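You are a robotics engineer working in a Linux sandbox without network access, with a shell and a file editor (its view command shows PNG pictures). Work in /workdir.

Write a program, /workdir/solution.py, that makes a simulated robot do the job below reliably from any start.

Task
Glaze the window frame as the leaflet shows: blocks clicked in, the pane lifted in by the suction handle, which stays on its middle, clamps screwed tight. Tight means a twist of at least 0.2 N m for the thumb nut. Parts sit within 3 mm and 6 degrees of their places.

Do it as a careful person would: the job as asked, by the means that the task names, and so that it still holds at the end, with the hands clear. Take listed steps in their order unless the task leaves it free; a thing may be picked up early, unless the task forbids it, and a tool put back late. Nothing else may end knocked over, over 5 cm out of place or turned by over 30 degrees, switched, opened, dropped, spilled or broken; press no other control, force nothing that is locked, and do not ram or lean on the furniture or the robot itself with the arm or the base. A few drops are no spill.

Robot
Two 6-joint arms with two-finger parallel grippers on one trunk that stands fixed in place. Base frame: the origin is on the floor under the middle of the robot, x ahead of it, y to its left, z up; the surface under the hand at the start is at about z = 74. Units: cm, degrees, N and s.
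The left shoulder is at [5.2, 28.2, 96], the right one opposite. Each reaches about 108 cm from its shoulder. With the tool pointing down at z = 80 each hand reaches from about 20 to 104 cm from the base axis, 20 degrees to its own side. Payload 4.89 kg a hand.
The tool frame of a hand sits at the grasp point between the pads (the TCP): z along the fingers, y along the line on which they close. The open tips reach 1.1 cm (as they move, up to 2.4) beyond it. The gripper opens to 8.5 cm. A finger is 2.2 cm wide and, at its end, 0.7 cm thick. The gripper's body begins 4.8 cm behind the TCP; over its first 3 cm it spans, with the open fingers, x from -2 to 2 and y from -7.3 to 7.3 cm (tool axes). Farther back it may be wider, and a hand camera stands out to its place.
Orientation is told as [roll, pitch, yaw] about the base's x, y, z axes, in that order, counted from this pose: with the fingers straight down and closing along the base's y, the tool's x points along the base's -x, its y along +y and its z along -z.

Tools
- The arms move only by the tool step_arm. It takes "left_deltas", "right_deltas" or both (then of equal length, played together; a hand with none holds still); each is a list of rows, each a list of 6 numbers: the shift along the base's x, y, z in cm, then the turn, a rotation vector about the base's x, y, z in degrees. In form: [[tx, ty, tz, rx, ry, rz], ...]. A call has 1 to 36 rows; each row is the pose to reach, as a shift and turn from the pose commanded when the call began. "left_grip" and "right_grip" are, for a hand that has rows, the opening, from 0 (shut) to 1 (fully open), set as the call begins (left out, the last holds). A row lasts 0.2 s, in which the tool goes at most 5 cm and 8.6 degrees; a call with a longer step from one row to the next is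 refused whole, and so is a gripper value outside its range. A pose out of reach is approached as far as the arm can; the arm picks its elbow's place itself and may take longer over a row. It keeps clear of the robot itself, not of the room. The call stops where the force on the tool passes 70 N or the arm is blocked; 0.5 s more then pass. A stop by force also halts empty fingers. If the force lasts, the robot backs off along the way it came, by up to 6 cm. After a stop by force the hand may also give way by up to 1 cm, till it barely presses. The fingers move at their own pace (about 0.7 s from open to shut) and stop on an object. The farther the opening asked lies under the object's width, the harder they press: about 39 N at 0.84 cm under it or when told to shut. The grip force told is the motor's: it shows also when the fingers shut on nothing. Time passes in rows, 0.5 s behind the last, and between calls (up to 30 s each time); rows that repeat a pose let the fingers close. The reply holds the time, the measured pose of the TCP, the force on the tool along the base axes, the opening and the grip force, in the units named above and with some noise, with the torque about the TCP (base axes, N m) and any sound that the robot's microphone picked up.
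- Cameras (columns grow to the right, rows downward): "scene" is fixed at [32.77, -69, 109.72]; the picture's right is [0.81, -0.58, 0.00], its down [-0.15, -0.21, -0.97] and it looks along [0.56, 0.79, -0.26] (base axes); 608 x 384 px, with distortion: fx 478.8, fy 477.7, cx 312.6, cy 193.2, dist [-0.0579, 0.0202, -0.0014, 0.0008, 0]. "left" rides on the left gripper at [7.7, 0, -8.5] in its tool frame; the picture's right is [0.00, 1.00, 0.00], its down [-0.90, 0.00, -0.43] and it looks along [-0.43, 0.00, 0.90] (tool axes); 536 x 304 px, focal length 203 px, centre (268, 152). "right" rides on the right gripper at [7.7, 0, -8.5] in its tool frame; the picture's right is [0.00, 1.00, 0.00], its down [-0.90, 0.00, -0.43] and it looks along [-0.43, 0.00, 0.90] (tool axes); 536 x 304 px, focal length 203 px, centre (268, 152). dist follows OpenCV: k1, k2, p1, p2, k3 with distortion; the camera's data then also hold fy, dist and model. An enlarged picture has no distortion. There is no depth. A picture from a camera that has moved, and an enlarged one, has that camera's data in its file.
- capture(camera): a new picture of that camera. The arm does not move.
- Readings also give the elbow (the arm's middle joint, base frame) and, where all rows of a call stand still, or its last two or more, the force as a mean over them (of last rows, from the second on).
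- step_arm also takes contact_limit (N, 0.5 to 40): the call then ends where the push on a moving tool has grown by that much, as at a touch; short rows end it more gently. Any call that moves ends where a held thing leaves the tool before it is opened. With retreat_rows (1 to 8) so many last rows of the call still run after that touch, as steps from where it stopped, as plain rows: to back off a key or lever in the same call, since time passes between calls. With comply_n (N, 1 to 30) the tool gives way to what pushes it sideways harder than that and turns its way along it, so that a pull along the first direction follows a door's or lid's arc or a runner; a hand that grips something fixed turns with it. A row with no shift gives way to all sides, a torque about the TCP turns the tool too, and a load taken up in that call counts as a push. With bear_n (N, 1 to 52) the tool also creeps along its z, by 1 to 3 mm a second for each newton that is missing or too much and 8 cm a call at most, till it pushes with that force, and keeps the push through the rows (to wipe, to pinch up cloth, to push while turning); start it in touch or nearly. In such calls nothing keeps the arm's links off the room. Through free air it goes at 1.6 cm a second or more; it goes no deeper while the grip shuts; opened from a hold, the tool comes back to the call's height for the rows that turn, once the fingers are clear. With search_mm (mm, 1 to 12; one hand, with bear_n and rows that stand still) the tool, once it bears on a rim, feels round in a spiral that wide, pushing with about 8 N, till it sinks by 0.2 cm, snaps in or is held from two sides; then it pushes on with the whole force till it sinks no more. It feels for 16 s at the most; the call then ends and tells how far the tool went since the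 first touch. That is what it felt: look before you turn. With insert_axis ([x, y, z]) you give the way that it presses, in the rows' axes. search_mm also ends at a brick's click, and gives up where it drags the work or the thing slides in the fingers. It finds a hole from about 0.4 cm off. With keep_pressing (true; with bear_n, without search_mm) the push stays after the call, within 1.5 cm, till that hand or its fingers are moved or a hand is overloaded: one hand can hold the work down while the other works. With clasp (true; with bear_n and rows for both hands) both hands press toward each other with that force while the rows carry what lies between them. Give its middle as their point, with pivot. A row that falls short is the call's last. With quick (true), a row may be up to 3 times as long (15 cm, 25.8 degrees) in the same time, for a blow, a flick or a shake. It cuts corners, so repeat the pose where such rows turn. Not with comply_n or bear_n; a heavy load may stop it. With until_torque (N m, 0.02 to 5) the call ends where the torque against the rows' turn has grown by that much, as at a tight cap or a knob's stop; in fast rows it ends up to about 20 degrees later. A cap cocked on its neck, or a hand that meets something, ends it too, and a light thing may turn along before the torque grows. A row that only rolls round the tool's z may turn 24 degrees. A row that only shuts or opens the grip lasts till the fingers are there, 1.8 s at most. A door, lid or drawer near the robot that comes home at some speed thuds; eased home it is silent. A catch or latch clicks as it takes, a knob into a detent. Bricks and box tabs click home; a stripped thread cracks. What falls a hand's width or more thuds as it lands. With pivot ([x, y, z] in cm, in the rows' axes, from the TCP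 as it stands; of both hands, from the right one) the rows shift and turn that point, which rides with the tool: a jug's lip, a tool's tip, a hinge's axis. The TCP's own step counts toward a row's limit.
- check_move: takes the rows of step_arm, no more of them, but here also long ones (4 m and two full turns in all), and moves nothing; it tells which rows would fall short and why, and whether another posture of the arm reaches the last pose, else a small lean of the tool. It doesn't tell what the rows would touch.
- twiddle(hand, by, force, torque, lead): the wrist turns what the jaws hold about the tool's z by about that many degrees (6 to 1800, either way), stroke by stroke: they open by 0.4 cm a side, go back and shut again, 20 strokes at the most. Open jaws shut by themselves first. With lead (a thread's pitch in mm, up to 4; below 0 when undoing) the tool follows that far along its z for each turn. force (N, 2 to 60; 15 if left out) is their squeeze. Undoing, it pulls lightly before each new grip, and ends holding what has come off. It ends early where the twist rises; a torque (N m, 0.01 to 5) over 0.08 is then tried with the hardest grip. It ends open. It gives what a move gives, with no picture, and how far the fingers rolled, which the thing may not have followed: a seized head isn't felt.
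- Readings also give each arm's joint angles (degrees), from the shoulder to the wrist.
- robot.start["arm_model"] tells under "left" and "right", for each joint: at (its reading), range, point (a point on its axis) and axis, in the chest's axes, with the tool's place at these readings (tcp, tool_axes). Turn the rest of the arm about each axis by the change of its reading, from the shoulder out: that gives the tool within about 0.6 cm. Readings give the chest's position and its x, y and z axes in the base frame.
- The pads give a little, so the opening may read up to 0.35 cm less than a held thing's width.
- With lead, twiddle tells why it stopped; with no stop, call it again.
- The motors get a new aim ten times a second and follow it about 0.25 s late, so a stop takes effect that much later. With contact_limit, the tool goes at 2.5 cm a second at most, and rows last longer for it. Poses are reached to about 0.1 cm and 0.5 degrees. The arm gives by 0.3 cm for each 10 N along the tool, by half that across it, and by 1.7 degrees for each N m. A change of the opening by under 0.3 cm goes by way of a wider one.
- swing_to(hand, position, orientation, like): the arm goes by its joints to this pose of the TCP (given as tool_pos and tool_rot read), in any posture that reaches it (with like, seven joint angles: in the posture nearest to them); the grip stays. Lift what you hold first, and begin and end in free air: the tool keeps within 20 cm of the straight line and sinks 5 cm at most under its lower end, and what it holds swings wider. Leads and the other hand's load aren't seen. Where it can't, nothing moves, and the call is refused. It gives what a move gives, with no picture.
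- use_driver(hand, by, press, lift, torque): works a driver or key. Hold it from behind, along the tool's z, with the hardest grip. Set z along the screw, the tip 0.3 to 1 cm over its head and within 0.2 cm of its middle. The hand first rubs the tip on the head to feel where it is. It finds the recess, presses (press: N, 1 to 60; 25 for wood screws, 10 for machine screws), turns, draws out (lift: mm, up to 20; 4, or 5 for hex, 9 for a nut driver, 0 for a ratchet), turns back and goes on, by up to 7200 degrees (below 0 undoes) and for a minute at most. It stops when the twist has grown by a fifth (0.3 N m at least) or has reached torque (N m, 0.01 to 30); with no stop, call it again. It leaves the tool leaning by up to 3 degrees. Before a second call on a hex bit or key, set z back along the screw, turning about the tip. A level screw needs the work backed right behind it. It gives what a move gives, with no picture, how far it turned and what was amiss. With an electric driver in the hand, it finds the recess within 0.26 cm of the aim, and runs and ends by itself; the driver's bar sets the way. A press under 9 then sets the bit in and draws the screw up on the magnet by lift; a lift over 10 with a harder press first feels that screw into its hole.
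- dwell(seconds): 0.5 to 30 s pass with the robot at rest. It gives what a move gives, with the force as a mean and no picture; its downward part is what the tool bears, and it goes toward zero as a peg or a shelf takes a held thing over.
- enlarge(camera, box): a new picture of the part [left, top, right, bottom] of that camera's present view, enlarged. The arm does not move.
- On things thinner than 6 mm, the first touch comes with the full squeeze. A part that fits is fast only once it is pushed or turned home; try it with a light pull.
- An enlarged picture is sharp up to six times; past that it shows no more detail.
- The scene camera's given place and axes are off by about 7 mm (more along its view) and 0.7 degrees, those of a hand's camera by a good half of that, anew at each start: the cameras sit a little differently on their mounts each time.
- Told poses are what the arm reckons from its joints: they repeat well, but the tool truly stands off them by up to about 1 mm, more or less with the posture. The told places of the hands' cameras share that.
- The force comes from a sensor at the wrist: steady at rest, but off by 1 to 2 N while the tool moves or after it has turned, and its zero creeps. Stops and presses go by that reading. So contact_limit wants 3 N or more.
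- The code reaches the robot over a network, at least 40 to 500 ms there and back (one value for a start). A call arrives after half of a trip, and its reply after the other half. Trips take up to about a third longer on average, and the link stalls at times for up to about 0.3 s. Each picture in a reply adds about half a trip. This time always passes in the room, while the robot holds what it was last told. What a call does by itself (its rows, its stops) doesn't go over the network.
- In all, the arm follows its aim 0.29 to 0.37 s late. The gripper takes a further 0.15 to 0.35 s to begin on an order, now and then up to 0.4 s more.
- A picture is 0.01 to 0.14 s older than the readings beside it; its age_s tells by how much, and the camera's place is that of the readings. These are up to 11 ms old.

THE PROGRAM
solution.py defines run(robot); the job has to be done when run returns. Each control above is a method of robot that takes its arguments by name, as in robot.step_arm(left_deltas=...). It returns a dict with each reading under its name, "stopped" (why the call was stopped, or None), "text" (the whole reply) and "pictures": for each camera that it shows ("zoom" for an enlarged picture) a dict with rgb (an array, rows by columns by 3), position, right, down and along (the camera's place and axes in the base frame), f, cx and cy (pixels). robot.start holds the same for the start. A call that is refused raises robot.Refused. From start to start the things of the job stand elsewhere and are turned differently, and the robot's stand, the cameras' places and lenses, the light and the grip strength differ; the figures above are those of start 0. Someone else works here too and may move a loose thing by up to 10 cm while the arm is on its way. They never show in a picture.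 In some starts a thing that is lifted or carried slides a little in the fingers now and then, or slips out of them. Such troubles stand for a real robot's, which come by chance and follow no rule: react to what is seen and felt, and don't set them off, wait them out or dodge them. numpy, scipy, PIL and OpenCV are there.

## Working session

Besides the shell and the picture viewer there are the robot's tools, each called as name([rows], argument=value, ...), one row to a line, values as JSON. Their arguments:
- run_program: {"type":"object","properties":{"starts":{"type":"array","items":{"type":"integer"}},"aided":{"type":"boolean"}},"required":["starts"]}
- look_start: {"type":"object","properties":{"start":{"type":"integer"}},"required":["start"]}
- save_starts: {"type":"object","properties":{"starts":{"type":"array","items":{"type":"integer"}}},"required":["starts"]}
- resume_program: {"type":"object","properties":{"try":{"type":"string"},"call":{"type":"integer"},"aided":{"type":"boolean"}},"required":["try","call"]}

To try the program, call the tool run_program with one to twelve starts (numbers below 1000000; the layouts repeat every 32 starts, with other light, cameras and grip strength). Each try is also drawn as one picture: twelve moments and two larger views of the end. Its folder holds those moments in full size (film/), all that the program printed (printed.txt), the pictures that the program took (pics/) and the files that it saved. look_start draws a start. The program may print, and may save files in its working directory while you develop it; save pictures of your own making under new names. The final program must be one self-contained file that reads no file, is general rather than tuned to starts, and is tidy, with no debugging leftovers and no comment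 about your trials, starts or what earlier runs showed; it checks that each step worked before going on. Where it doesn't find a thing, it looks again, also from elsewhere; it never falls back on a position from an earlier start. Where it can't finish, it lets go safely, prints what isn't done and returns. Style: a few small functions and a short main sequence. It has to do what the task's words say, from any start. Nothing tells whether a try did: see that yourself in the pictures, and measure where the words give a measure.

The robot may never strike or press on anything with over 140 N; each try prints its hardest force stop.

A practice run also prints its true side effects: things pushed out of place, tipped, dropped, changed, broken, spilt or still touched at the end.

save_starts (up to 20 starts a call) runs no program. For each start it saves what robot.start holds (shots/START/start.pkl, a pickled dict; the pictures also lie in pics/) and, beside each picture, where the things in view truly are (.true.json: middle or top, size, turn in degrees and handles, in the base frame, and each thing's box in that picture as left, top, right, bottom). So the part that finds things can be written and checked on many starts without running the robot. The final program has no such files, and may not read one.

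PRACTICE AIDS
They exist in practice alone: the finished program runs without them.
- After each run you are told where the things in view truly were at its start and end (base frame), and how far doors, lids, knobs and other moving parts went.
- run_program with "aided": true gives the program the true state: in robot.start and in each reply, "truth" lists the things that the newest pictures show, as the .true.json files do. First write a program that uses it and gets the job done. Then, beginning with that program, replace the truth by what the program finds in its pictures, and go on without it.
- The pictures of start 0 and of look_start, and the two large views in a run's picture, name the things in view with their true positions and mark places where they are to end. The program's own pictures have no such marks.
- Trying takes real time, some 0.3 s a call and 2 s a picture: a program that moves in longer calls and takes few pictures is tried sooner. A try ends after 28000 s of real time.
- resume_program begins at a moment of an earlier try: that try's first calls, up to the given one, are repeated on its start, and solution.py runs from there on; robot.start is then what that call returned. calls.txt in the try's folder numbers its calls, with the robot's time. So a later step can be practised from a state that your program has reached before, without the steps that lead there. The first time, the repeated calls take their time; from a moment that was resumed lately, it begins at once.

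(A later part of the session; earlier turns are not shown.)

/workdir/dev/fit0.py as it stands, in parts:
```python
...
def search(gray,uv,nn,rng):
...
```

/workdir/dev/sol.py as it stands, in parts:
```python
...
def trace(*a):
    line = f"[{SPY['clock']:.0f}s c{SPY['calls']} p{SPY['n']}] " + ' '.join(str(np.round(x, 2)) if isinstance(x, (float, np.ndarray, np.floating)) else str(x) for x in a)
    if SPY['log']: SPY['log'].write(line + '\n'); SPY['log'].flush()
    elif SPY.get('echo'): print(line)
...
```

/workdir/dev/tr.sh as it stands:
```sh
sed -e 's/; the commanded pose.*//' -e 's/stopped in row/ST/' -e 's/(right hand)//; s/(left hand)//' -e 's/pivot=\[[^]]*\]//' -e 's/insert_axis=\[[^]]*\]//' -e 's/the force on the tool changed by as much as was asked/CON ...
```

run_program(starts=[2,3,4,5,6,7,8,9,10,11,12,14], aided=true)

```text
start 2: the program ran to its end; ended at 710 s after 328 calls; force stops 0; side effects: none; picture: runs/014_start2/film.png
truly, at the start (base frame, cm): black-edged pane middle [89.5, 31.3, 78.7], turned -90.0 degrees; suction handle middle [68.6, 17.8, 76.6], turned 63.0 degrees; glass clamp middle [106.8, -13.7, 74.6], turned -56.0 degrees; glass clamp middle [90.3, -34.3, 74.6], turned -127.0 degrees; glass clamp middle [94.7, -23.3, 74.6], turned -141.0 degrees; glass clamp middle [103.6, -30.9, 74.6], turned 73.0 degrees; setting block middle [86.9, -22.3, 74.8], turned 49.0 degrees; thumb nut middle [74.9, -23.2, 74.8], turned 34.0 degrees; setting block middle [80.6, -21.7, 74.8], turned -2.0 degrees; thumb nut middle [78.9, -37.5, 74.8], turned -21.0 degrees; setting block middle [67.5, -20.0, 74.8], turned 120.0 degrees; thumb nut middle [67.9, -15.3, 74.8], turned 123.0 degrees; setting block middle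 [77.5, -28.3, 74.8], turned -101.0 degrees; thumb nut middle [84.5, -47.2, 74.8], turned 157.0 degrees
truly, at the end (base frame, cm): black-edged pane middle [85.4, 0.4, 78.9], turned -90.0 degrees; suction handle middle [85.5, 1.0, 81.7], turned 90.0 degrees; glass clamp middle [77.2, -5.0, 79.7], turned -90.0 degrees; glass clamp middle [93.9, -3.0, 79.7], turned 90.0 degrees; glass clamp middle [77.2, 5.6, 79.7], turned -90.0 degrees; glass clamp middle [93.8, 5.6, 79.7], turned 90.0 degrees; setting block middle [79.8, 5.6, 77.9], turned 90.0 degrees; thumb nut middle [74.9, -23.2, 74.8], turned 34.0 degrees; setting block middle [79.8, -5.0, 77.9], turned -90.0 degrees; thumb nut middle [78.9, -37.5, 74.8], turned -21.0 degrees; thumb nut middle [95.2, 5.6, 81.2], turned 153.0 degrees; setting block middle [91.2, -3.0, 77.9], turned -90.0 degrees; thumb nut middle [84.5, -47.2, 74.8], turned 157.0 degrees
Stopped: a nut does not come tight. Not fitted: thumb nut, thumb nut, thumb nut, thumb nut.
clock 710.3 calls 328 pics 63 cpu 22

start 3: the program ran to its end; ended at 1288 s after 520 calls; force stops 0; side effects: none; picture: runs/014_start3/film.png
truly, at the start (base frame, cm): black-edged pane middle [89.5, 26.3, 78.7], turned -90.0 degrees; suction handle middle [67.8, 14.8, 76.6], turned -98.0 degrees; glass clamp middle [99.0, -32.7, 74.6], turned 16.0 degrees; glass clamp middle [83.2, -47.6, 74.6], turned 91.0 degrees; glass clamp middle [106.4, -35.1, 74.6], turned 43.0 degrees; glass clamp middle [85.3, -59.3, 74.6], turned 31.0 degrees; setting block middle [88.5, -34.1, 74.8], turned 150.0 degrees; thumb nut middle [70.1, -31.9, 74.8], turned 123.0 degrees; setting block middle [81.0, -25.2, 74.8], turned 24.0 degrees; thumb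 nut middle [76.9, -50.0, 74.8], turned 108.0 degrees; setting block middle [83.2, -32.7, 74.8], turned 47.0 degrees; thumb nut middle [90.0, -47.8, 74.8], turned -133.0 degrees; setting block middle [85.4, -38.6, 74.8], turned -28.0 degrees; thumb nut middle [92.1, -26.1, 74.8], turned -11.0 degrees
truly, at the end (base frame, cm): black-edged pane middle [85.5, -4.6, 78.9], turned -90.0 degrees; suction handle middle [85.5, -4.0, 81.7], turned -90.0 degrees; glass clamp middle [77.0, 0.6, 79.7], turned -90.0 degrees; glass clamp middle [93.9, 0.6, 79.7], turned 90.0 degrees; glass clamp middle [77.2, -10.0, 79.7], turned -90.0 degrees; glass clamp middle [93.9, -7.9, 79.7], turned 90.0 degrees; thumb nut middle [95.2, 0.6, 81.1], turned 170.0 degrees; setting block middle [91.2, -8.0, 77.9], turned 90.0 degrees; thumb nut middle [95.2, -8.0, 81.1], turned 176.0 degrees; thumb nut middle [75.8, 0.6, 81.1], turned 47.0 degrees; thumb nut middle [75.8, -10.0, 81.1], turned 155.0 degrees
Beginning this step anew: the glass clamp is not where it was
Beginning this step anew: stopped in row 27 (right hand): the held thing left the tool; the commanded pose is now the measured one
The window is glazed.
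clock 1288.0 calls 520 pics 91 cpu 35

start 4: the program ran to its end; ended at 834 s after 487 calls; force stops 0; side effects: none; picture: runs/014_start4/film.png
truly, at the start (base frame, cm): black-edged pane middle [84.5, 31.3, 78.7], turned -90.0 degrees; suction handle middle [62.9, 17.2, 76.6], turned -171.0 degrees; glass clamp middle [91.9, -21.3, 74.6], turned -124.0 degrees; glass clamp middle [85.0, -28.0, 74.6], turned 85.0 degrees; glass clamp middle [97.0, -29.9, 74.6], turned -74.0 degrees; glass clamp middle [83.6, -34.7, 74.6], turned 60.0 degrees; setting block middle [85.9, -22.7, 74.8], turned -85.0 degrees; thumb nut middle [58.9, -9.1, 74.8], turned 62.0 degrees; setting block middle [63.2, -14.5, 74.8], turned -123.0 degrees; thumb nut middle [62.1, -21.0, 74.8], turned 120.0 degrees; setting block middle [73.4, -25.5, 74.8], turned 111.0 degrees; thumb nut middle [77.8, -18.5, 74.8], turned 108.0 degrees; setting block middle [72.9, -20.7, 74.8], turned -116.0 degrees; thumb nut middle [100.8, -36.1, 74.8], turned 6.0 degrees
truly, at the end (base frame, cm): black-edged pane middle [84.5, 31.3, 78.7], turned -90.0 degrees; suction handle middle [62.9, 17.2, 76.6], turned -171.0 degrees; glass clamp middle [91.9, -21.3, 74.6], turned -124.0 degrees; glass clamp middle [85.0, -28.0, 74.6], turned 85.0 degrees; glass clamp middle [97.0, -29.9, 74.6], turned -74.0 degrees; glass clamp middle [83.6, -34.7, 74.6], turned 60.0 degrees; setting block middle [85.9, -22.7, 74.8], turned -85.0 degrees; thumb nut middle [58.9, -9.1, 74.8], turned 62.0 degrees; setting block middle [84.0, 4.6, 75.6], turned -92.0 degrees; thumb nut middle [62.1, -21.0, 74.8], turned 120.0 degrees; setting block middle [73.4, -25.5, 74.8], turned 111.0 degrees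; thumb nut middle [77.8, -18.5, 74.8], turned 108.0 degrees; setting block middle [72.9, -20.7, 74.8], turned -116.0 degrees; thumb nut middle [100.8, -36.1, 74.8], turned 6.0 degrees
Beginning this step anew: stopped in row 21 (left hand): the held thing left the tool; the commanded pose is now the measured one
Beginning this step anew: the fingers met something on their way to the setting block
Beginning this step anew: the fingers met something on their way to the setting block
Beginning this step anew: the fingers met something on their way to the setting block
Beginning this step anew: the fingers met something on their way to the setting block
Beginning this step anew: the fingers met something on their way to the setting block
Beginning this step anew: the fingers met something on their way to the setting block
Beginning this step anew: the fingers met something on their way to the setting block
Beginning this step anew: the fingers met something on their way to the setting block
Beginning this step anew: the fingers met something on their way to the setting block
Stopped: a step failed time and again. Not fitted: setting block, setting block, setting block, setting block, suction handle, pane, glass clamp, glass clamp, glass clamp, glass clamp, thumb nut, thumb nut, thumb nut, thumb nut.
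clock 834.4 calls 487 pics 273 cpu 71

start 5: the program ran to its end; ended at 331 s after 169 calls; force stops 0; side effects: none; picture: runs/014_start5/film.png
truly, at the start (base frame, cm): black-edged pane middle [89.5, 41.3, 78.7], turned -90.0 degrees; suction handle middle [70.8, 32.6, 76.8], turned -84.0 degrees; glass clamp middle [95.6, -15.7, 74.6], turned 177.0 degrees; glass clamp middle [87.2, -12.1, 74.6], turned -79.0 degrees; glass clamp middle [97.0, -25.7, 74.6], turned -68.0 degrees; glass clamp middle [89.9, -24.2, 74.6], turned -40.0 degrees; setting block middle [80.9, -10.7, 74.8], turned 161.0 degrees; thumb nut middle [102.1, -6.7, 74.8], turned -56.0 degrees; setting block middle [68.0, 2.3, 74.8], turned -6.0 degrees; thumb nut middle [75.3, -34.6, 74.8], turned 72.0 degrees; setting block middle [70.0, -14.0, 74.8], turned -129.0 degrees; thumb nut middle [81.3, -27.0, 74.8], turned 72.0 degrees; setting block middle [74.7, -19.2, 74.8], turned -119.0 degrees; thumb nut middle [66.7, -23.6, 74.8], turned -179.0 degrees
truly, at the end (base frame, cm): black-edged pane middle [89.5, 41.3, 78.7], turned -90.0 degrees; suction handle middle [70.8, 32.6, 76.8], turned -84.0 degrees; glass clamp middle [95.6, -15.7, 74.6], turned 177.0 degrees; glass clamp middle [87.2, -12.1, 74.6], turned -79.0 degrees; glass clamp middle [97.0, -25.7, 74.6], turned -68.0 degrees; glass clamp middle [89.9, -24.2, 74.6], turned -40.0 degrees; setting block middle [79.8, 15.6, 77.9], turned -90.0 degrees; thumb nut middle [102.1, -6.7, 74.8], turned -56.0 degrees; setting block middle [91.2, 15.6, 77.9], turned 90.0 degrees; thumb nut middle [75.3, -34.6, 74.8], turned 72.0 degrees; setting block middle [91.2, 7.0, 77.9], turned -90.0 degrees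; thumb nut middle [81.3, -27.0, 74.8], turned 72.0 degrees; setting block middle [91.2, 7.1, 79.5], turned -90.0 degrees; thumb nut middle [66.7, -23.6, 74.8], turned -179.0 degrees
Beginning this step anew: the setting block is not where it was
Stopped: no setting block was found. Not fitted: setting block, suction handle, pane, glass clamp, glass clamp, glass clamp, glass clamp, thumb nut, thumb nut, thumb nut, thumb nut.
clock 330.6 calls 169 pics 78 cpu 20

start 6: the program ran to its end; ended at 1225 s after 516 calls; force stops 0; side effects: none; picture: runs/014_start6/film.png
truly, at the start (base frame, cm): black-edged pane middle [89.5, 21.3, 78.7], turned -90.0 degrees; suction handle middle [66.1, 6.3, 76.6], turned -176.0 degrees; glass clamp middle [100.7, -30.0, 74.6], turned 3.0 degrees; glass clamp middle [98.3, -38.9, 74.6], turned -34.0 degrees; glass clamp middle [83.7, -42.6, 74.6], turned 147.0 degrees; glass clamp middle [92.1, -51.0, 74.6], turned -78.0 degrees; setting block middle [84.6, -32.3, 74.8], turned 65.0 degrees; thumb nut middle [89.1, -35.2, 74.8], turned 23.0 degrees; setting block middle [68.4, -26.2, 74.8], turned 0.0 degrees; thumb nut middle [71.2, -50.8, 74.8], turned -41.0 degrees; setting block middle [71.2, -38.7, 74.8], turned -91.0 degrees; thumb nut middle [69.3, -30.3, 74.8], turned -26.0 degrees; setting block middle [76.7, -35.9, 74.8], turned -38.0 degrees; thumb nut middle [101.6, -56.5, 74.8], turned -152.0 degrees
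truly, at the end (base frame, cm): black-edged pane middle [85.4, -9.7, 78.9], turned -90.0 degrees; suction handle middle [85.5, -9.0, 81.7], turned 90.0 degrees; glass clamp middle [77.2, -14.9, 79.7], turned -90.0 degrees; glass clamp middle [77.2, -4.3, 79.7], turned -90.0 degrees; glass clamp middle [93.8, -4.3, 79.7], turned 90.0 degrees; glass clamp middle [93.9, -13.0, 79.7], turned 90.0 degrees; setting block middle [79.8, -15.0, 77.9], turned 90.0 degrees; thumb nut middle [75.8, -4.4, 81.1], turned -168.0 degrees; thumb nut middle [95.2, -13.0, 81.1], turned 24.0 degrees; thumb nut middle [95.2, -4.4, 81.1], turned 8.0 degrees; thumb nut middle [75.8, -15.0, 81.1], turned 18.0 degrees
The window is glazed.
clock 1225.2 calls 516 pics 72 cpu 23

start 7: the program ran to its end; ended at 1163 s after 477 calls; force stops 0; side effects: none; picture: runs/014_start7/film.png
truly, at the start (base frame, cm): black-edged pane middle [84.5, 36.3, 78.7], turned -90.0 degrees; suction handle middle [64.0, 19.4, 76.6], turned -47.0 degrees; glass clamp middle [91.0, -17.2, 74.6], turned 94.0 degrees; glass clamp middle [93.8, -25.4, 74.6], turned 7.0 degrees; glass clamp middle [82.2, -23.0, 74.6], turned -120.0 degrees; glass clamp middle [92.1, -39.4, 74.6], turned -137.0 degrees; setting block middle [79.5, -16.7, 74.8], turned 116.0 degrees; thumb nut middle [71.9, -30.6, 74.8], turned 108.0 degrees; setting block middle [74.1, -13.9, 74.8], turned 128.0 degrees; thumb nut middle [76.3, -41.4, 74.8], turned -151.0 degrees; setting block middle [65.0, -25.0, 74.8], turned -109.0 degrees; thumb nut middle [63.3, -15.4, 74.8], turned 54.0 degrees; setting block middle [68.1, -16.4, 74.8], turned -110.0 degrees; thumb nut middle [65.7, -35.1, 74.8], turned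 138.0 degrees
truly, at the end (base frame, cm): black-edged pane middle [80.5, 5.4, 78.9], turned -90.0 degrees; suction handle middle [80.5, 6.0, 81.7], turned 90.0 degrees; glass clamp middle [88.8, 10.7, 79.7], turned 87.0 degrees; glass clamp middle [72.1, 0.0, 79.7], turned -90.0 degrees; glass clamp middle [88.9, 2.0, 79.7], turned 90.0 degrees; glass clamp middle [72.2, 10.7, 79.7], turned -90.0 degrees; setting block middle [74.8, 0.0, 77.9], turned 90.0 degrees; thumb nut middle [70.8, 10.6, 81.1], turned -79.0 degrees; setting block middle [74.8, 10.6, 77.9], turned 89.0 degrees; thumb nut middle [62.0, 5.1, 75.3], turned -90.0 degrees; setting block middle [86.2, 2.0, 77.9], turned -90.0 degrees; thumb nut middle [90.2, 10.6, 81.1], turned -160.0 degrees; thumb nut middle [90.2, 2.0, 81.1], turned 176.0 degrees
Beginning this step anew: stopped in row 10 (right hand): the held thing left the tool; the commanded pose is now the measured one
solution.py:729: UserWarning: Gimbal lock detected. Setting third angle to zero since it is not possible to uniquely determine all angles.
  T = identify(view, kind, spot, floor) if norm(spot - point) < 3 else None
solution.py:871: UserWarning: Gimbal lock detected. Setting third angle to zero since it is not possible to uniquely determine all angles.
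  trace_truth("hover", kind, part.pose)  # DEV
Stopped: a step failed time and again. Not fitted: thumb nut.
clock 1163.2 calls 477 pics 80 cpu 71

start 8: the program ran to its end; ended at 1198 s after 466 calls; force stops 0; side effects: none; picture: runs/014_start8/film.png
truly, at the start (base frame, cm): black-edged pane middle [89.5, 21.3, 78.7], turned -90.0 degrees; suction handle middle [72.9, 19.4, 76.9], turned 105.0 degrees; glass clamp middle [94.0, -33.1, 74.6], turned 100.0 degrees; glass clamp middle [87.1, -40.3, 74.6], turned 119.0 degrees; glass clamp middle [93.3, -48.0, 74.6], turned 96.0 degrees; glass clamp middle [101.2, -48.7, 74.6], turned -29.0 degrees; setting block middle [83.3, -30.3, 74.8], turned -109.0 degrees; thumb nut middle [81.6, -59.4, 74.8], turned -76.0 degrees; setting block middle [69.3, -23.3, 74.8], turned -48.0 degrees; thumb nut middle [68.1, -27.6, 74.8], turned -179.0 degrees; setting block middle [75.3, -33.9, 74.8], turned 79.0 degrees; thumb nut middle [82.4, -47.0, 74.8], turned 125.0 degrees; setting block middle [71.8, -38.1, 74.8], turned -51.0 degrees; thumb nut middle [72.1, -45.8, 74.8], turned -77.0 degrees
truly, at the end (base frame, cm): black-edged pane middle [85.4, -9.7, 78.9], turned -90.0 degrees; suction handle middle [85.4, -8.9, 81.7], turned 89.0 degrees; glass clamp middle [93.8, -12.9, 79.7], turned 90.0 degrees; glass clamp middle [93.8, -4.4, 79.7], turned 90.0 degrees; glass clamp middle [77.0, -4.4, 79.7], turned -90.0 degrees; glass clamp middle [77.0, -14.9, 79.7], turned -90.0 degrees; setting block middle [79.8, -15.0, 77.9], turned -90.0 degrees; thumb nut middle [75.8, -15.0, 81.1], turned 95.0 degrees; thumb nut middle [95.2, -4.4, 81.1], turned -128.0 degrees; thumb nut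 middle [75.8, -4.4, 81.1], turned -56.0 degrees; thumb nut middle [95.2, -13.0, 81.1], turned -2.0 degrees
The window is glazed.
clock 1197.4 calls 466 pics 70 cpu 25

start 9: the program ran to its end; ended at 1146 s after 487 calls; force stops 0; side effects: none; picture: runs/014_start9/film.png
truly, at the start (base frame, cm): black-edged pane middle [84.5, 31.3, 78.7], turned -90.0 degrees; suction handle middle [65.5, 27.8, 76.9], turned -30.0 degrees; glass clamp middle [84.1, -22.9, 74.6], turned -38.0 degrees; glass clamp middle [85.6, -31.6, 74.6], turned 111.0 degrees; glass clamp middle [100.9, -36.6, 74.6], turned 0.0 degrees; glass clamp middle [80.9, -41.3, 74.6], turned 24.0 degrees; setting block middle [73.0, -20.9, 74.8], turned 139.0 degrees; thumb nut middle [66.0, -35.8, 74.8], turned 123.0 degrees; setting block middle [66.5, -25.3, 74.8], turned -40.0 degrees; thumb nut middle [94.5, -18.1, 74.8], turned 127.0 degrees; setting block middle [77.8, -22.8, 74.8], turned 73.0 degrees; thumb nut middle [71.3, -51.5, 74.8], turned -155.0 degrees; setting block middle [79.8, -35.0, 74.8], turned 90.0 degrees; thumb nut middle [65.7, -18.2, 74.8], turned 77.0 degrees
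truly, at the end (base frame, cm): black-edged pane middle [80.5, 0.4, 78.9], turned -90.0 degrees; suction handle middle [80.6, 1.0, 81.7], turned 90.0 degrees; glass clamp middle [72.2, 5.6, 79.7], turned -90.0 degrees; glass clamp middle [88.8, 5.5, 79.7], turned 90.0 degrees; glass clamp middle [72.2, -5.0, 79.7], turned -90.0 degrees; glass clamp middle [88.9, -3.0, 79.7], turned 90.0 degrees; thumb nut middle [90.2, -3.0, 81.1], turned -171.0 degrees; thumb nut middle [70.8, -5.0, 81.1], turned -59.0 degrees; setting block middle [74.8, -5.0, 77.9], turned 90.0 degrees; thumb nut middle [70.8, 5.6, 81.1], turned 26.0 degrees; setting block middle [86.2, -3.0, 77.9], turned 90.0 degrees; thumb nut middle [90.2, 5.6, 81.1], turned 108.0 degrees
Beginning this step anew: the setting block is not where it was
The window is glazed.
clock 1145.5 calls 487 pics 86 cpu 26

start 10: the program ran to its end; ended at 1273 s after 563 calls; force stops 0; side effects: none; picture: runs/014_start10/film.png
truly, at the start (base frame, cm): black-edged pane middle [84.5, 31.3, 78.7], turned -90.0 degrees; suction handle middle [62.5, 14.9, 76.6], turned 19.0 degrees; glass clamp middle [93.7, -19.0, 74.6], turned 54.0 degrees; glass clamp middle [82.5, -33.7, 74.6], turned 157.0 degrees; glass clamp middle [103.1, -34.7, 74.6], turned 162.0 degrees; glass clamp middle [89.6, -48.4, 74.6], turned -180.0 degrees; setting block middle [76.9, -19.7, 74.8], turned -84.0 degrees; thumb nut middle [81.0, -43.7, 74.8], turned 88.0 degrees; setting block middle [82.4, -22.0, 74.8], turned -45.0 degrees; thumb nut middle [69.7, -26.7, 74.8], turned 128.0 degrees; setting block middle [62.7, -31.1, 74.8], turned -67.0 degrees; thumb nut middle [63.4, -4.6, 74.8], turned 136.0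 degrees; setting block middle [77.0, -30.8, 74.8], turned 90.0 degrees; thumb nut middle [62.6, -15.8, 74.8], turned 1.0 degrees
truly, at the end (base frame, cm): black-edged pane middle [80.4, 0.4, 78.9], turned -90.0 degrees; suction handle middle [80.5, 0.9, 81.7], turned 90.0 degrees; glass clamp middle [72.1, 5.5, 79.7], turned -90.0 degrees; glass clamp middle [88.8, 5.6, 79.7], turned 90.0 degrees; glass clamp middle [72.2, -4.9, 79.7], turned -90.0 degrees; glass clamp middle [88.9, -3.1, 79.7], turned 90.0 degrees; setting block middle [74.8, 5.6, 77.9], turned -90.0 degrees; thumb nut middle [70.8, -5.0, 81.1], turned -108.0 degrees; setting block middle [74.8, -5.0, 77.9], turned -90.0 degrees; thumb nut middle [70.8, 5.6, 81.1], turned -53.0 degrees; thumb nut middle [90.2, 5.6, 81.1], turned 178.0 degrees; setting block middle [86.2, -3.0, 77.9], turned 90.0 degrees; thumb nut middle [90.2, -3.0, 81.1], turned 57.0 degrees
Beginning this step anew: stopped in row 16 (right hand): the held thing left the tool; the commanded pose is now the measured one
Beginning this step anew: the suction handle is not where it was
solution.py:729: UserWarning: Gimbal lock detected. Setting third angle to zero since it is not possible to uniquely determine all angles.
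  T = identify(view, kind, spot, floor) if norm(spot - point) < 3 else None
Beginning this step anew: the suction handle does not lie as it did
Beginning this step anew: the suction handle does not lie as it did
The window is glazed.
clock 1272.5 calls 563 pics 131 cpu 42

start 11: the program ran to its end; ended at 1113 s after 493 calls; force stops 0; side effects: none; picture: runs/014_start11/film.png
truly, at the start (base frame, cm): black-edged pane middle [84.5, 26.3, 78.7], turned -90.0 degrees; suction handle middle [61.3, 13.7, 76.6], turned 79.0 degrees; glass clamp middle [91.6, -24.0, 74.6], turned 73.0 degrees; glass clamp middle [86.8, -37.8, 74.6], turned 8.0 degrees; glass clamp middle [97.3, -45.0, 74.6], turned 178.0 degrees; glass clamp middle [81.2, -48.4, 74.6], turned -123.0 degrees; setting block middle [79.0, -25.7, 74.8], turned -103.0 degrees; thumb nut middle [68.8, -37.7, 74.8], turned 50.0 degrees; setting block middle [75.4, -24.3, 74.8], turned 80.0 degrees; thumb nut middle [63.3, -4.3, 74.8], turned -127.0 degrees; setting block middle [70.4, -30.6, 74.8], turned 179.0 degrees; thumb nut middle [62.8, -17.9, 74.8], turned 128.0 degrees; setting block middle [89.7, -29.4, 74.8], turned 116.0 degrees; thumb nut middle [78.0, -41.4, 74.8], turned 163.0 degrees
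truly, at the end (base frame, cm): black-edged pane middle [80.5, -4.7, 78.9], turned -90.0 degrees; suction handle middle [80.5, -3.9, 81.7], turned 90.0 degrees; glass clamp middle [72.1, -10.1, 79.7], turned -90.0 degrees; glass clamp middle [89.0, -8.0, 79.7], turned 90.0 degrees; glass clamp middle [72.2, 0.6, 79.7], turned -90.0 degrees; glass clamp middle [88.8, 0.6, 79.7], turned 90.0 degrees; setting block middle [86.2, 0.6, 77.9], turned -90.0 degrees; thumb nut middle [70.8, 0.6, 81.1], turned -141.0 degrees; thumb nut middle [90.2, 0.6, 81.1], turned -102.0 degrees; thumb nut middle [90.2, -8.0, 81.1], turned -154.0 degrees; setting block middle [74.8, 0.6, 77.9], turned 90.0 degrees; thumb nut middle [70.8, -10.0, 81.1], turned -24.0 degrees
Beginning this step anew: the setting block is not where it was
The window is glazed.
clock 1113.3 calls 493 pics 87 cpu 27

start 12: the program ran to its end; ended at 1175 s after 468 calls; force stops 0; side effects: none; picture: runs/014_start12/film.png
truly, at the start (base frame, cm): black-edged pane middle [84.5, 31.3, 78.7], turned -90.0 degrees; suction handle middle [70.5, 19.8, 76.6], turned 104.0 degrees; glass clamp middle [95.4, -23.5, 74.6], turned -170.0 degrees; glass clamp middle [100.9, -31.2, 74.6], turned -154.0 degrees; glass clamp middle [98.0, -39.2, 74.6], turned -66.0 degrees; glass clamp middle [90.9, -53.9, 74.6], turned -128.0 degrees; setting block middle [76.3, -20.6, 74.8], turned -123.0 degrees; thumb nut middle [64.9, -36.4, 74.8], turned 107.0 degrees; setting block middle [71.9, -25.3, 74.8], turned 124.0 degrees; thumb nut middle [65.3, -23.0, 74.8], turned 117.0 degrees; setting block middle [79.6, -33.2, 74.8], turned -103.0 degrees; thumb nut middle [84.8, -37.1, 74.8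], turned 6.0 degrees; setting block middle [90.1, -34.3, 74.8], turned 42.0 degrees; thumb nut middle [86.9, -24.6, 74.8], turned -40.0 degrees
truly, at the end (base frame, cm): black-edged pane middle [80.5, 0.4, 78.9], turned -90.0 degrees; suction handle middle [80.5, 1.0, 81.7], turned -90.0 degrees; glass clamp middle [88.9, -3.0, 79.7], turned 90.0 degrees; glass clamp middle [72.1, -5.0, 79.7], turned -90.0 degrees; glass clamp middle [72.0, 5.6, 79.7], turned -93.0 degrees; glass clamp middle [88.8, 5.7, 79.7], turned 90.0 degrees; thumb nut middle [90.2, -3.0, 81.1], turned 179.0 degrees; setting block middle [86.2, 5.6, 77.9], turned 90.0 degrees; thumb nut middle [90.2, 5.6, 81.1], turned 68.0 degrees; setting block middle [86.2, -3.0, 77.9], turned -90.0 degrees; thumb nut middle [70.8, 5.6, 81.1], turned -171.0 degrees; setting block middle [74.8, -5.0, 77.9], turned 90.0 degrees; thumb nut middle [70.8, -5.0, 81.1], turned 126.0 degrees
The window is glazed.
clock 1174.5 calls 468 pics 72 cpu 22

start 14: the program ran to its end; ended at 1037 s after 440 calls; force stops 0; side effects: none; picture: runs/014_start14/film.png
truly, at the start (base frame, cm): black-edged pane middle [84.5, 31.3, 78.7], turned -90.0 degrees; suction handle middle [65.0, 26.2, 76.9], turned 54.0 degrees; glass clamp middle [79.2, -23.9, 74.6], turned -35.0 degrees; glass clamp middle [89.0, -22.5, 74.6], turned 41.0 degrees; glass clamp middle [102.8, -29.0, 74.6], turned -140.0 degrees; glass clamp middle [74.1, -41.5, 74.6], turned -1.0 degrees; setting block middle [76.0, -18.1, 74.8], turned 21.0 degrees; thumb nut middle [64.2, -26.3, 74.8], turned 74.0 degrees; setting block middle [62.4, -17.5, 74.8], turned -114.0 degrees; thumb nut middle [86.1, -37.9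, 74.8], turned 88.0 degrees; setting block middle [73.4, -23.1, 74.8], turned -48.0 degrees; thumb nut middle [68.5, -38.6, 74.8], turned 79.0 degrees; setting block middle [84.5, -29.4, 74.8], turned -88.0 degrees; thumb nut middle [101.1, -36.4, 74.8], turned 47.0 degrees
truly, at the end (base frame, cm): black-edged pane middle [80.5, 0.4, 78.9], turned -90.0 degrees; suction handle middle [80.5, 1.0, 81.7], turned 90.0 degrees; glass clamp middle [88.8, -3.0, 79.7], turned 90.0 degrees; glass clamp middle [72.0, 5.6, 79.7], turned -90.0 degrees; glass clamp middle [72.0, -5.0, 79.7], turned -90.0 degrees; glass clamp middle [88.9, 5.6, 79.7], turned 90.0 degrees; setting block middle [74.8, -5.0, 77.9], turned 91.0 degrees; thumb nut middle [90.2, 5.6, 81.1], turned 134.0 degrees; thumb nut middle [70.8, 5.6, 81.1], turned -105.0 degrees; setting block middle [86.2, -3.0, 77.9], turned -90.0 degrees; thumb nut middle [90.2, -3.0, 81.1], turned 154.0 degrees; thumb nut middle [70.8, -5.0, 81.1], turned -144.0 degrees
The window is glazed.
clock 1037.3 calls 440 pics 70 cpu 20
```

```bash
cd /workdir; python3 - <<'EOF'
import re,glob,numpy as np
for f in sorted(glob.glob('runs/014_*/trace.txt')):
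    L=open(f).read().split('\n')
    g=max(float(m.group(1)) for l in L for m in [re.search(r' w [\d.]+ ([\d.]+)',l)] if m)
    print(f,'grip',g,[l.split('screwed')[1] for l in L if 'screwed' in l])
    for i,l in enumerate(L):
        m=re.search(r'\] (load|hover) \[(.*)\] ([\d.]+)',l)
        if m:
            v=np.array(m.group(2).split(),float)
            if m.group(1)=='load' and (np.linalg.norm(v[:3])>.2 or np.linalg.norm(v[3:])>2 or float(m.group(3))<.6) or m.group(1)=='hover' and float(m.group(3))<.8: print('   ',l,'|',L[i+1].split('TRUTH')[-1][:110])
EOF
```

```text
runs/014_start10/trace.txt grip 32.6 [' 2195.09 104 17.67', ' 2177.55 112 2.09', ' 2178.2 240 19.29', ' 2195.16 240 7.19']
    [213s c125 p58] hover [0. 0. 0. 0. 0. 0.] 0.0 | [213s c126 p59] RETRY the suction handle is not where it was
    [241s c147 p73] hover [ 0.09 -0.02  0.    0.    0.    2.89] 0.63 | [241s c148 p74] identify suction handle [62.28  9.05 73.99] [19.35  0.    0.  ] 0.94
    [270s c167 p86] hover [ 0.09 -0.02  0.    0.    0.    3.66] 0.62 | [270s c168 p87] identify suction handle [62.28  9.01 73.99] [19.45  0.    0.  ] 0.94
    [318s c200 p104] hover [ 0.06  0.01  0.    0.    0.   -0.42] 0.79 |  hover pane est-true [ 0.12 -0.11 -0.  ] dyaw -0.6 tilt est/true 0.0 0 [84.5, 31.3, 78.7]
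    [354s c216 p108] load [ 0.11 -0.05 -0.16 -0.02 -0.61 -0.16] 1.0 |  load glass clamp est-true [ 0.21 -0.04 -0.09] dyaw 0.22 tilt est/true 0.71 0 [88.9, 5.6, 83.0]
    [382s c228 p111] load [ 0.05 -0.11 -0.16  0.17  2.14 -0.08] 0.57 |  load glass clamp est-true [-0.01  0.13  0.  ] dyaw -0.21 tilt est/true 2.18 2 [89.0, -3.0, 82.8]
runs/014_start11/trace.txt grip 22.8 [' 2198.92 80 18.36', ' 2218.55 160 3.28', ' 2168.99 240 10.17', ' 2200.47 240 8.51']
    [102s c62 p31] hover [0. 0. 0. 0. 0. 0.] 0.0 | [102s c63 p32] RETRY the setting block is not where it was
    [211s c133 p61] hover [ 0.    0.01  0.    0.    0.   -0.04] 0.75 |  hover pane est-true [-0.07  0.01 -0.  ] dyaw -0.03 tilt est/true 0.0 0 [84.5, 26.3, 78.7]
runs/014_start12/trace.txt grip 34.5 [' 2258.41 104 7.92', ' 2111.14 112 6.04', ' 2170.64 240 11.43', ' 2174.02 240 14.02']
    [258s c138 p52] load [ 0.03 -0.03 -0.01  0.13 -0.47 -0.17] 0.58 |  load glass clamp est-true [-0.04  0.03  0.02] dyaw -0.29 tilt est/true 0.42 0 [88.9, -3.0, 83.0]
    [282s c149 p55] load [-0.22  0.01  0.19 -0.04  0.81  0.05] 0.97 |  load glass clamp est-true [-0.29 -0.02  0.28] dyaw 0.25 tilt est/true 0.91 0 [72.2, 5.7, 83.0]
runs/014_start14/trace.txt grip 42.6 [' 2161.9 120 11.48', ' 2161.33 120 7.03', ' 2176.0 240 15.03', ' 2180.9 240 0.6']
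    [160s c96 p40] hover [0.08 0.   0.   0.   0.   0.46] 0.78 |  hover suction handle est-true [ 0.02  0.09 -0.28] dyaw -0.46 tilt est/true 0.0 0 [65.0, 26.2, 76.9]
    [168s c101 p42] load [-0.06  0.03  0.33 -0.24  0.65 -0.05] 1.0 |  load suction handle est-true [-0.11  0.08  0.09] dyaw 0.05 tilt est/true 0.64 1 [84.4, 31.7, 82.9]
    [231s c135 p51] load [-0.02  0.02  0.01  0.02 -0.57 -0.03] 0.57 |  load glass clamp est-true [0.07 0.07 0.05] dyaw -0.34 tilt est/true 0.78 0 [88.8, -3.0, 83.0]
runs/014_start2/trace.txt grip 24.5 []
    [225s c114 p46] hover [ 0.03  0.01  0.    0.    0.   -0.33] 0.73 |  hover pane est-true [ 0.02  0.   -0.  ] dyaw -0.58 tilt est/true 0.0 0 [89.5, 31.3, 78.7]
    [234s c118 p47] load [ 0.    0.06  0.06  2.19 -0.78  0.33] 0.82 |  load pane est-true [ 0.06 -0.02  0.11] dyaw -0.88 tilt est/true 2.17 0 [85.4, 0.4, 80.5]
    [291s c141 p53] load [-0.13  0.02  0.17  0.08  0.28 -0.19] 0.95 |  load glass clamp est-true [0.18 0.1  0.24] dyaw -0.53 tilt est/true 0.15 0 [93.8, -3.1, 83.0]
    [322s c153 p56] load [-0.17  0.    0.12  0.13  0.64 -0.23] 1.0 |  load glass clamp est-true [-0.1   0.11  0.14] dyaw -0.13 tilt est/true 0.69 0 [77.1, 5.6, 83.0]
runs/014_start3/trace.txt grip 42.6 [' 2189.43 96 -0.34', ' 2188.16 104 1.94', ' 2183.3 240 1.25', ' 2182.99 240 2.14']
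    [270s c132 p50] hover [0. 0. 0. 0. 0. 0.] 0.0 | [270s c133 p51] RETRY the glass clamp is not where it was
runs/014_start4/trace.txt grip 26.2 []
runs/014_start5/trace.txt grip 40.3 []
    [164s c83 p37] hover [ 0.37 -0.02  0.    0.    0.    0.46] 0.48 | [164s c84 p38] RETRY the setting block is not where it was
runs/014_start6/trace.txt grip 25.6 [' 2192.64 96 18.64', ' 2209.68 104 3.64', ' 2192.88 240 3.16', ' 2202.78 240 17.61']
    [194s c108 p44] hover [ 0.07 -0.04  0.    0.    0.   -0.76] 0.62 | [194s c109 p45] identify pane [89.58 21.97 78.91] [89.89  1.71  1.03] 0.76
    [204s c113 p46] load [-0.03  0.01  0.08  1.52 -1.43  0.74] 0.75 |  load pane est-true [ 0.13 -0.06  0.06] dyaw -0.01 tilt est/true 2.2 2 [85.4, -9.6, 80.5]
    [338s c174 p61] hover [ 0.34  0.08  0.   -0.   -0.    0.65] 0.72 |  hover thumb nut est-true [ 0.46  0.14 -0.18] dyaw 0.08 tilt est/true 6.96 0 [69.3, -30.3, 74.8]
    [348s c178 p62] load [-0.36 -0.05  0.38 -0.08  1.44  0.02] 0.96 |  load thumb nut est-true [0.08 0.07 0.06] dyaw -0.21 tilt est/true 1.44 3 [95.1, -4.9, 83.4]
runs/014_start7/trace.txt grip 32.7 [' 2546.43 240 11.42', ' 2126.8 88 0.9', ' 2173.44 240 14.2']
    [192s c112 p45] hover [ 0.01  0.    0.    0.    0.   -0.12] 0.75 |  hover pane est-true [ 0.02  0.03 -0.  ] dyaw -0.16 tilt est/true 0.0 0 [84.5, 36.2, 78.7]
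runs/014_start8/trace.txt grip 38.6 [' 2114.03 96 4.12', ' 2178.47 112 3.36', ' 2174.82 240 6.93', ' 2189.5 240 1.44']
    [193s c101 p42] load [-0.05 -0.03  0.25  0.08  0.12 -0.05] 0.99 |  load suction handle est-true [-0.06 -0.02  0.05] dyaw 0.15 tilt est/true 0.18 0 [90.4, 23.1, 82.9]
    [206s c108 p44] hover [ 0.05  0.05  0.    0.    0.   -0.09] 0.78 |  hover pane est-true [-0.02  0.12 -0.  ] dyaw -0.14 tilt est/true 0.0 0 [89.5, 21.3, 78.7]
runs/014_start9/trace.txt grip 40.6 [' 2174.37 112 2.15', ' 2191.84 120 1.12', ' 2186.64 240 1.97', ' 2176.83 240 0.86']
    [150s c84 p37] hover [0. 0. 0. 0. 0. 0.] 0.0 | [150s c85 p38] RETRY the setting block is not where it was
    [205s c119 p55] hover [ 0.09 -0.14  0.    0.    0.   -0.77] 0.78 |  hover suction handle est-true [ 0.12  0.04 -0.31] dyaw -0.35 tilt est/true 0.0 0 [65.5, 27.8, 76.9]
    [215s c124 p57] load [-0.11  0.    0.27 -0.06  0.92 -0.01] 1.0 |  load suction handle est-true [ 0.05  0.11 -0.01] dyaw -0.11 tilt est/true 0.77 0 [84.4, 32.0, 83.0]
    [284s c158 p66] load [-0.03 -0.   -0.22 -0.05 -2.58 -0.08] 1.0 |  load glass clamp est-true [ 0.03  0.07 -0.01] dyaw -0.19 tilt est/true 2.48 2 [88.9, -3.0, 82.7]
    [983s c433 p85] load [ 0.26 -0.02  0.01  0.02 -0.18 -0.02] 1.0 |  load thumb nut est-true [-0.05  0.06 -0.07] dyaw -0.02 tilt est/true 0.38 0 [70.6, -5.0, 83.3]
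```

```bash
cd /workdir && for s in 3 4 7 10; do echo == $s; sh dev/tr.sh 014_start$s | grep -v " res " | grep -B6 -A1 "held thing left" | grep -v -E "TRUTH|RETRY" | cut -c1-190| head -7; done; echo; sh dev/tr.sh 014_start5 | grep -v " res " | awk '/PLAN/{n++} n>=3' | cut -c1-180 | head -50
```

```text
== 3
[314s c157 p63] PLAN glass clamp right [ 99.35 -34.07  74.02] [15.18 -5.    0.  ] [63.83 -5.21 74.02] [-89.87  -5.     0.  ] False
[319s c158 p63]   . r [99.0,-32.72,79.92] [0.0,-4.8,15.2] F [-0.6,-0.6,0.3] T [0.1,-0.08,-0.01] w 6.52 0.1 n=12 right_grip=0.76 
[319s c159 p64] hover [-0.02 -0.12  0.    0.    0.    0.5 ] 1.0
[322s c160 p64]   . r [99.06,-32.71,76.37] [0.0,-4.8,15.2] F [0.3,-0.3,-0.1] T [0.03,0.06,0.02] w 6.52 0.1 contact_limit=8 n=3 
[324s c161 p64]   . r [99.06,-32.74,76.46] [0.1,-4.8,15.3] F [0.7,-0.3,2.3] T [0.11,0.08,0.0] w 5.0 41.6 n=1 right_grip=0.0 
[330s c162 p64]   . r [65.21,-4.85,81.49] [0.0,-4.8,-90.0] F [2.4,2.9,0.6] T [-0.5,0.4,-0.05] w 1.04 2.3 n=27 ST 27 : the held thing left the tool
[336s c163 p64]   . r [98.95,-32.9,77.62] [-0.3,-4.8,15.7] F [-0.2,0.3,-0.4] T [-0.04,-0.02,0.0] w 0.0 34.2 n=25 
== 4
[117s c67 p36]   . r [52.02,-50.08,101.97] [0.1,0.3,0.3] F [-0.5,-0.5,-0.5] T [0.08,-0.06,-0.02] w 0.0 21.1 n=16 
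[124s c68 p36]   . l [63.13,-14.43,80.79] [0.0,0.3,-32.8] F [0.9,2.1,1.8] T [-0.28,0.14,0.0] w 3.67 0.0 n=26 left_grip=0.43 
[124s c69 p37] hover [ 0.04 -0.09  0.    0.    0.   -0.31] 1.0
[126s c70 p37]   . l [63.08,-14.51,77.42] [-0.2,-0.2,-33.3] F [0.3,0.5,-0.2] T [-0.06,0.05,0.0] w 3.67 0.1 contact_limit=8 n=3 
[128s c71 p37]   . l [63.08,-14.51,77.44] [-0.2,-0.3,-33.3] F [-0.6,1.1,0.5] T [-0.14,-0.08,0.0] w 2.2 26.2 n=1 left_grip=0.0 
[133s c72 p37]   . l [86.1,5.61,82.7] [-0.2,-0.2,-0.2] F [-1.2,-1.5,-1.3] T [0.21,-0.18,-0.01] w 0.0 21.1 n=21 ST 21 : the held thing left the tool
[135s c73 p37]   . l [86.11,5.62,82.6] [-0.2,-0.2,-0.2] F [-0.9,-1.2,-1.9] T [0.16,-0.16,-0.01] w 1.08 0.1 n=1 left_grip=0.13 
== 7
[962s c386 p68] PLAN thumb nut right [ 76.21 -41.25  74.04] [-12.76   0.     0.  ] [70.79  0.02 80.34] [-179.98    0.      0.  ] True
[967s c387 p68]   . r [76.16,-41.21,80.33] [0.1,0.0,-12.2] F [2.6,-1.9,-4.6] T [0.28,0.27,-0.02] w 4.1 0.1 n=19 right_grip=0.48 
[967s c388 p69] hover [ 0.05 -0.08  0.    0.    0.   -0.7 ] 0.94
[969s c389 p69]   . r [76.22,-41.4,76.85] [0.1,0.0,-12.2] F [0.1,0.0,0.0] T [0.01,0.02,0.01] w 4.1 0.1 contact_limit=8 n=3 
[971s c390 p69]   . r [76.22,-41.4,76.85] [0.1,0.0,-12.7] F [-0.2,0.1,0.1] T [-0.03,-0.02,-0.01] w 2.59 31.3 n=1 right_grip=0.0 
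[973s c391 p69]   . r [75.74,-37.47,85.17] [0.1,-0.1,6.0] F [-0.9,0.3,-0.2] T [-0.08,-0.1,-0.01] w 0.0 16.9 n=32 ST 10 : the held thing left the tool
[975s c392 p69]   . r [75.75,-37.54,85.21] [0.1,-0.1,5.6] F [-0.3,0.5,0.3] T [-0.08,-0.03,0.0] w 1.08 0.1 n=1 right_grip=0.13 
== 10
[82s c50 p28]   . l [52.04,49.99,101.98] [0.0,0.0,-0.1] F [0.0,-0.1,-0.3] T [0.01,0.0,0.0] w 0.0 24.0 n=13 
[87s c51 p28]   . r [62.52,-31.2,80.96] [-0.1,-9.9,22.8] F [-0.2,0.5,0.5] T [-0.09,-0.01,0.0] w 3.67 0.0 n=15 right_grip=0.43 
[87s c52 p29] hover [ 0.1  -0.01  0.    0.    0.   -0.01] 1.0
[90s c53 p29]   . r [62.56,-31.23,77.48] [-0.1,-9.9,22.8] F [-0.5,-0.2,-0.3] T [0.02,-0.07,0.0] w 3.67 0.1 contact_limit=8 n=3 
[91s c54 p29]   . r [62.55,-31.23,77.49] [-0.1,-9.9,22.8] F [-0.6,-0.3,0.2] T [0.04,-0.07,0.0] w 2.19 31.9 n=1 right_grip=0.0 
[95s c55 p29]   . r [75.65,-10.57,83.88] [-0.1,-9.7,9.8] F [-0.4,-0.2,-0.2] T [0.05,-0.03,-0.01] w 0.0 25.4 n=24 ST 16 : the held thing left the tool
[96s c56 p29]   . r [75.58,-10.79,83.79] [-0.1,-9.6,9.7] F [-0.3,-0.6,-0.7] T [0.1,-0.06,0.0] w 1.09 0.0 n=1 right_grip=0.13 

[127s c70 p33] PLAN setting block left [ 74.73 -19.13  74.03] [-28.58  -5.    -0.  ] [91.19  7.05 77.13] [ 0.03 -5.   -0.  ] True
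[130s c71 p33]   . l [74.68,-19.09,80.93] [0.1,-5.1,-28.6] F [-1.0,-1.0,-0.7] T [0.1,-0.15,-0.02] w 3.68 0.0 n=12 left_grip=0.43 
[130s c72 p34] hover [-0.02 -0.04  0.    0.    0.   -0.27] 1.0
[130s c72 p34]   TRUTH hover setting block est-true [0.01 0.04 0.03] dyaw 0.15 tilt est/true 0.0 0 [74.7,-19.2,74.8]
[133s c73 p34]   . l [74.57,-19.12,77.4] [0.1,-5.0,-29.1] F [0.1,0.2,0.4] T [-0.02,0.04,0.02] w 3.68 0.1 contact_limit=8 n=3 
[135s c74 p34]   . l [74.57,-19.12,77.38] [0.1,-5.0,-29.1] F [0.2,0.0,0.4] T [0.0,0.06,0.03] w 2.21 39.6 n=1 left_grip=0.0 
[140s c75 p34]   . l [91.05,7.08,82.38] [-0.2,-5.1,0.0] F [-0.5,-2.0,-1.1] T [0.29,-0.1,0.06] w 2.21 40.2 n=19 
[140s c76 p35] load [ 0.02  0.02  0.01  0.04 -0.06 -0.04] 0.91
[140s c76 p35]   TRUTH load setting block est-true [-0.01 -0.01  0.11] dyaw -0.06 tilt est/true 0.22 0 [91.2,7.1,79.7]
[141s c77 p35]   . l [91.07,7.03,82.06] [0.3,-4.9,-0.1] F [-1.8,-0.3,6.7] T [0.27,-0.04,0.03] w 2.21 39.6 n=2 heard: snap
[158s c78 p35]   . l [91.05,7.1,82.06] [-0.2,-4.8,0.0] F [-1.3,-4.0,6.5] T [0.17,-0.09,0.02] w 2.21 40.0 bear_n=14 search_mm=4  n=3 went: [-0.03,0.07,0.0]
[158s c78 p35] insert [-0.02  0.06  1.56 -0.15  0.14 -0.08]
[160s c79 p35]   . l [91.05,7.12,82.07] [-0.1,-4.8,0.0] F [-0.4,-1.7,-0.6] T [0.25,-0.09,0.03] w 3.26 0.1 n=1 left_grip=0.39 
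[162s c80 p35]   . l [90.99,7.21,85.03] [0.2,-4.7,-0.1] F [-0.3,-1.8,-0.7] T [0.25,-0.05,0.01] w 3.26 0.0 n=2 
[162s c81 p36] sits setting block [ 0.31 -0.05  0.    0.    0.   -0.11] 0.51 free [ 0.05 -0.04  0.48 -1.28 -0.31 -1.05]
[162s c81 p36]   TRUTH final setting block est-true [-0.01  0.05  0.03] dyaw 0.03 tilt est/true 0.0 0 [91.2,7.0,77.9]
[162s c81 p36] PLAN setting block left [91.18  7.03 77.13] [-0.86 -5.    0.  ] [79.79 15.64 77.13] [ 0.03 -5.   -0.  ] True
[164s c82 p36]   . l [90.99,7.11,83.45] [0.3,-4.7,-0.6] F [-0.1,-1.5,-0.4] T [0.22,-0.04,0.05] w 3.68 0.1 n=5 left_grip=0.43 
[164s c83 p37] hover [ 0.37 -0.02  0.    0.    0.    0.46] 0.48
[164s c84 p38] RETRY the setting block is not where it was
[166s c85 p38]   . l [91.0,7.12,83.46] [0.3,-4.7,-0.6] F [-0.3,-1.6,-0.2] T [0.24,-0.05,0.04] w 4.8 0.1 n=1 left_grip=0.56 
[167s c86 p38]   . l [91.01,7.18,86.98] [0.2,-4.7,-0.6] F [-0.5,-1.8,-1.1] T [0.23,-0.09,0.03] w 4.77 0.0 n=2 
[173s c87 p38]   . l [51.98,50.02,102.0] [-0.1,-0.4,-0.4] F [-0.2,-2.0,-1.2] T [0.28,-0.05,0.01] w 4.8 0.1 n=22 
[176s c88 p38]   . r [73.49,-14.98,103.78] [-0.1,0.1,-0.1] F [0.0,0.2,0.4] T [-0.04,-0.01,-0.01] w 0.0 32.7 n=15 right_grip=0.0 
[176s c90 p40] identify setting block [ 80.96 -10.65  74.03] [71.15  0.    0.  ] 1.0
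[176s c91 p41] identify glass clamp [ 85.97 -12.3   74.03] [-168.75    0.      0.  ] 1.0
[176s c92 p42] identify glass clamp [ 89.1  -25.07  74.03] [-130.16    0.      0.  ] 1.0
[176s c93 p43] identify thumb nut [ 66.8  -23.59  74.03] [51.56  0.    0.  ] 0.8
[176s c94 p44] identify thumb nut [ 75.37 -34.45  74.03] [39.64  0.    0.  ] 0.92
[176s c95 p45] identify thumb nut [ 81.37 -26.93  74.03] [22.76  0.    0.  ] 0.92
[183s c96 p45]   . r [73.51,-15.03,103.94] [-0.1,-31.8,0.0] F [0.1,-0.8,0.0] T [0.07,0.01,0.0] w 0.0 31.9 n=7 right_grip=0.0 
[183s c98 p47] identify glass clamp [ 95.73 -14.27  74.03] [87.65  0.    0.  ] 1.0
[183s c99 p48] identify thumb nut [102.15  -6.64  74.03] [47.97  0.    0.  ] 0.86
[189s c100 p48]   . r [51.95,-50.06,101.97] [0.3,-0.3,0.4] F [-0.3,-0.1,0.8] T [-0.01,-0.04,0.0] w 0.0 32.3 n=15 
[192s c101 p48]   . l [73.55,30.02,103.83] [0.0,0.2,0.1] F [-0.5,-1.7,-1.0] T [0.26,-0.05,-0.03] w 0.0 21.4 n=12 left_grip=0.0 
[192s c103 p50] identify suction handle [70.82 32.83 74.2 ] [96.05 -3.18 -2.28] 0.92
[192s c104 p51] identify glass clamp [ 95.5  -25.83  74.03] [-159.43    0.      0.  ] 0.99
[197s c105 p51]   . l [51.98,50.05,102.0] [0.0,0.2,0.1] F [-1.1,-1.5,-0.7] T [0.21,-0.18,0.0] w 0.0 21.6 n=12 
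[201s c106 p51]   . r [83.48,-26.03,103.8] [-0.2,-20.2,-0.4] F [-0.2,-0.2,0.3] T [0.0,-0.01,-0.02] w 0.0 31.9 n=14 right_grip=0.0 
[205s c108 p52]   . r [87.46,-1.93,103.89] [-0.1,-29.7,0.4] F [0.0,-0.8,0.1] T [0.08,0.0,0.01] w 0.0 32.1 n=11 right_grip=0.0 
[210s c110 p53]   . r [51.97,-50.15,101.98] [0.1,-0.1,0.0] F [-0.3,0.0,0.4] T [-0.02,-0.04,-0.01] w 0.0 32.2 n=19 
[214s c111 p53]   . l [83.52,10.03,103.8] [0.1,-10.1,0.1] F [-0.2,-1.1,-0.4] T [0.16,-0.05,0.04] w 0.0 22.0 n=17 left_grip=0.0 
[218s c113 p54]   . l [83.49,38.05,103.9] [-0.2,-25.0,0.0] F [0.0,-1.2,0.2] T [0.14,-0.01,0.12] w 0.0 21.3 n=12 left_grip=0.0 
[222s c115 p55]   . l [52.0,50.02,101.95] [-0.1,0.0,-0.1] F [-0.8,-1.0,-0.9] T [0.14,-0.12,-0.01] w 0.0 21.8 n=13 
[225s c116 p55]   . r [69.52,-29.93,103.87] [0.1,-0.2,0.0] F [-0.4,-0.2,0.2] T [0.01,-0.06,-0.02] w 0.0 32.5 n=11 right_grip=0.0 
[228s c118 p56]   . r [69.46,4.91,103.81] [0.0,0.2,-0.1] F [-0.2,0.4,0.3] T [-0.06,-0.03,-0.01] w 0.0 32.3 n=13 right_grip=0.0 
[228s c119 p57] PLAN setting block left [ 80.96 -10.65  74.03] [-108.85   -5.      0.  ] [79.79 15.64 77.13] [ 0.03 -5.   -0.  ] True
[234s c120 p57]   . r [51.95,-50.08,102.01] [-0.2,0.0,-0.1] F [-0.5,-0.1,0.6] T [0.0,-0.07,-0.01] w 0.0 32.7 n=19 
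[240s c121 p57]   . l [81.04,-10.54,80.95] [0.1,-5.1,-109.1] F [1.7,4.6,3.0] T [-0.58,0.25,0.04] w 3.68 0.0 n=26 left_grip=0.43 
[240s c122 p58] hover [-0.07 -0.07  0.    0.    0.   -0.21] 1.0
```

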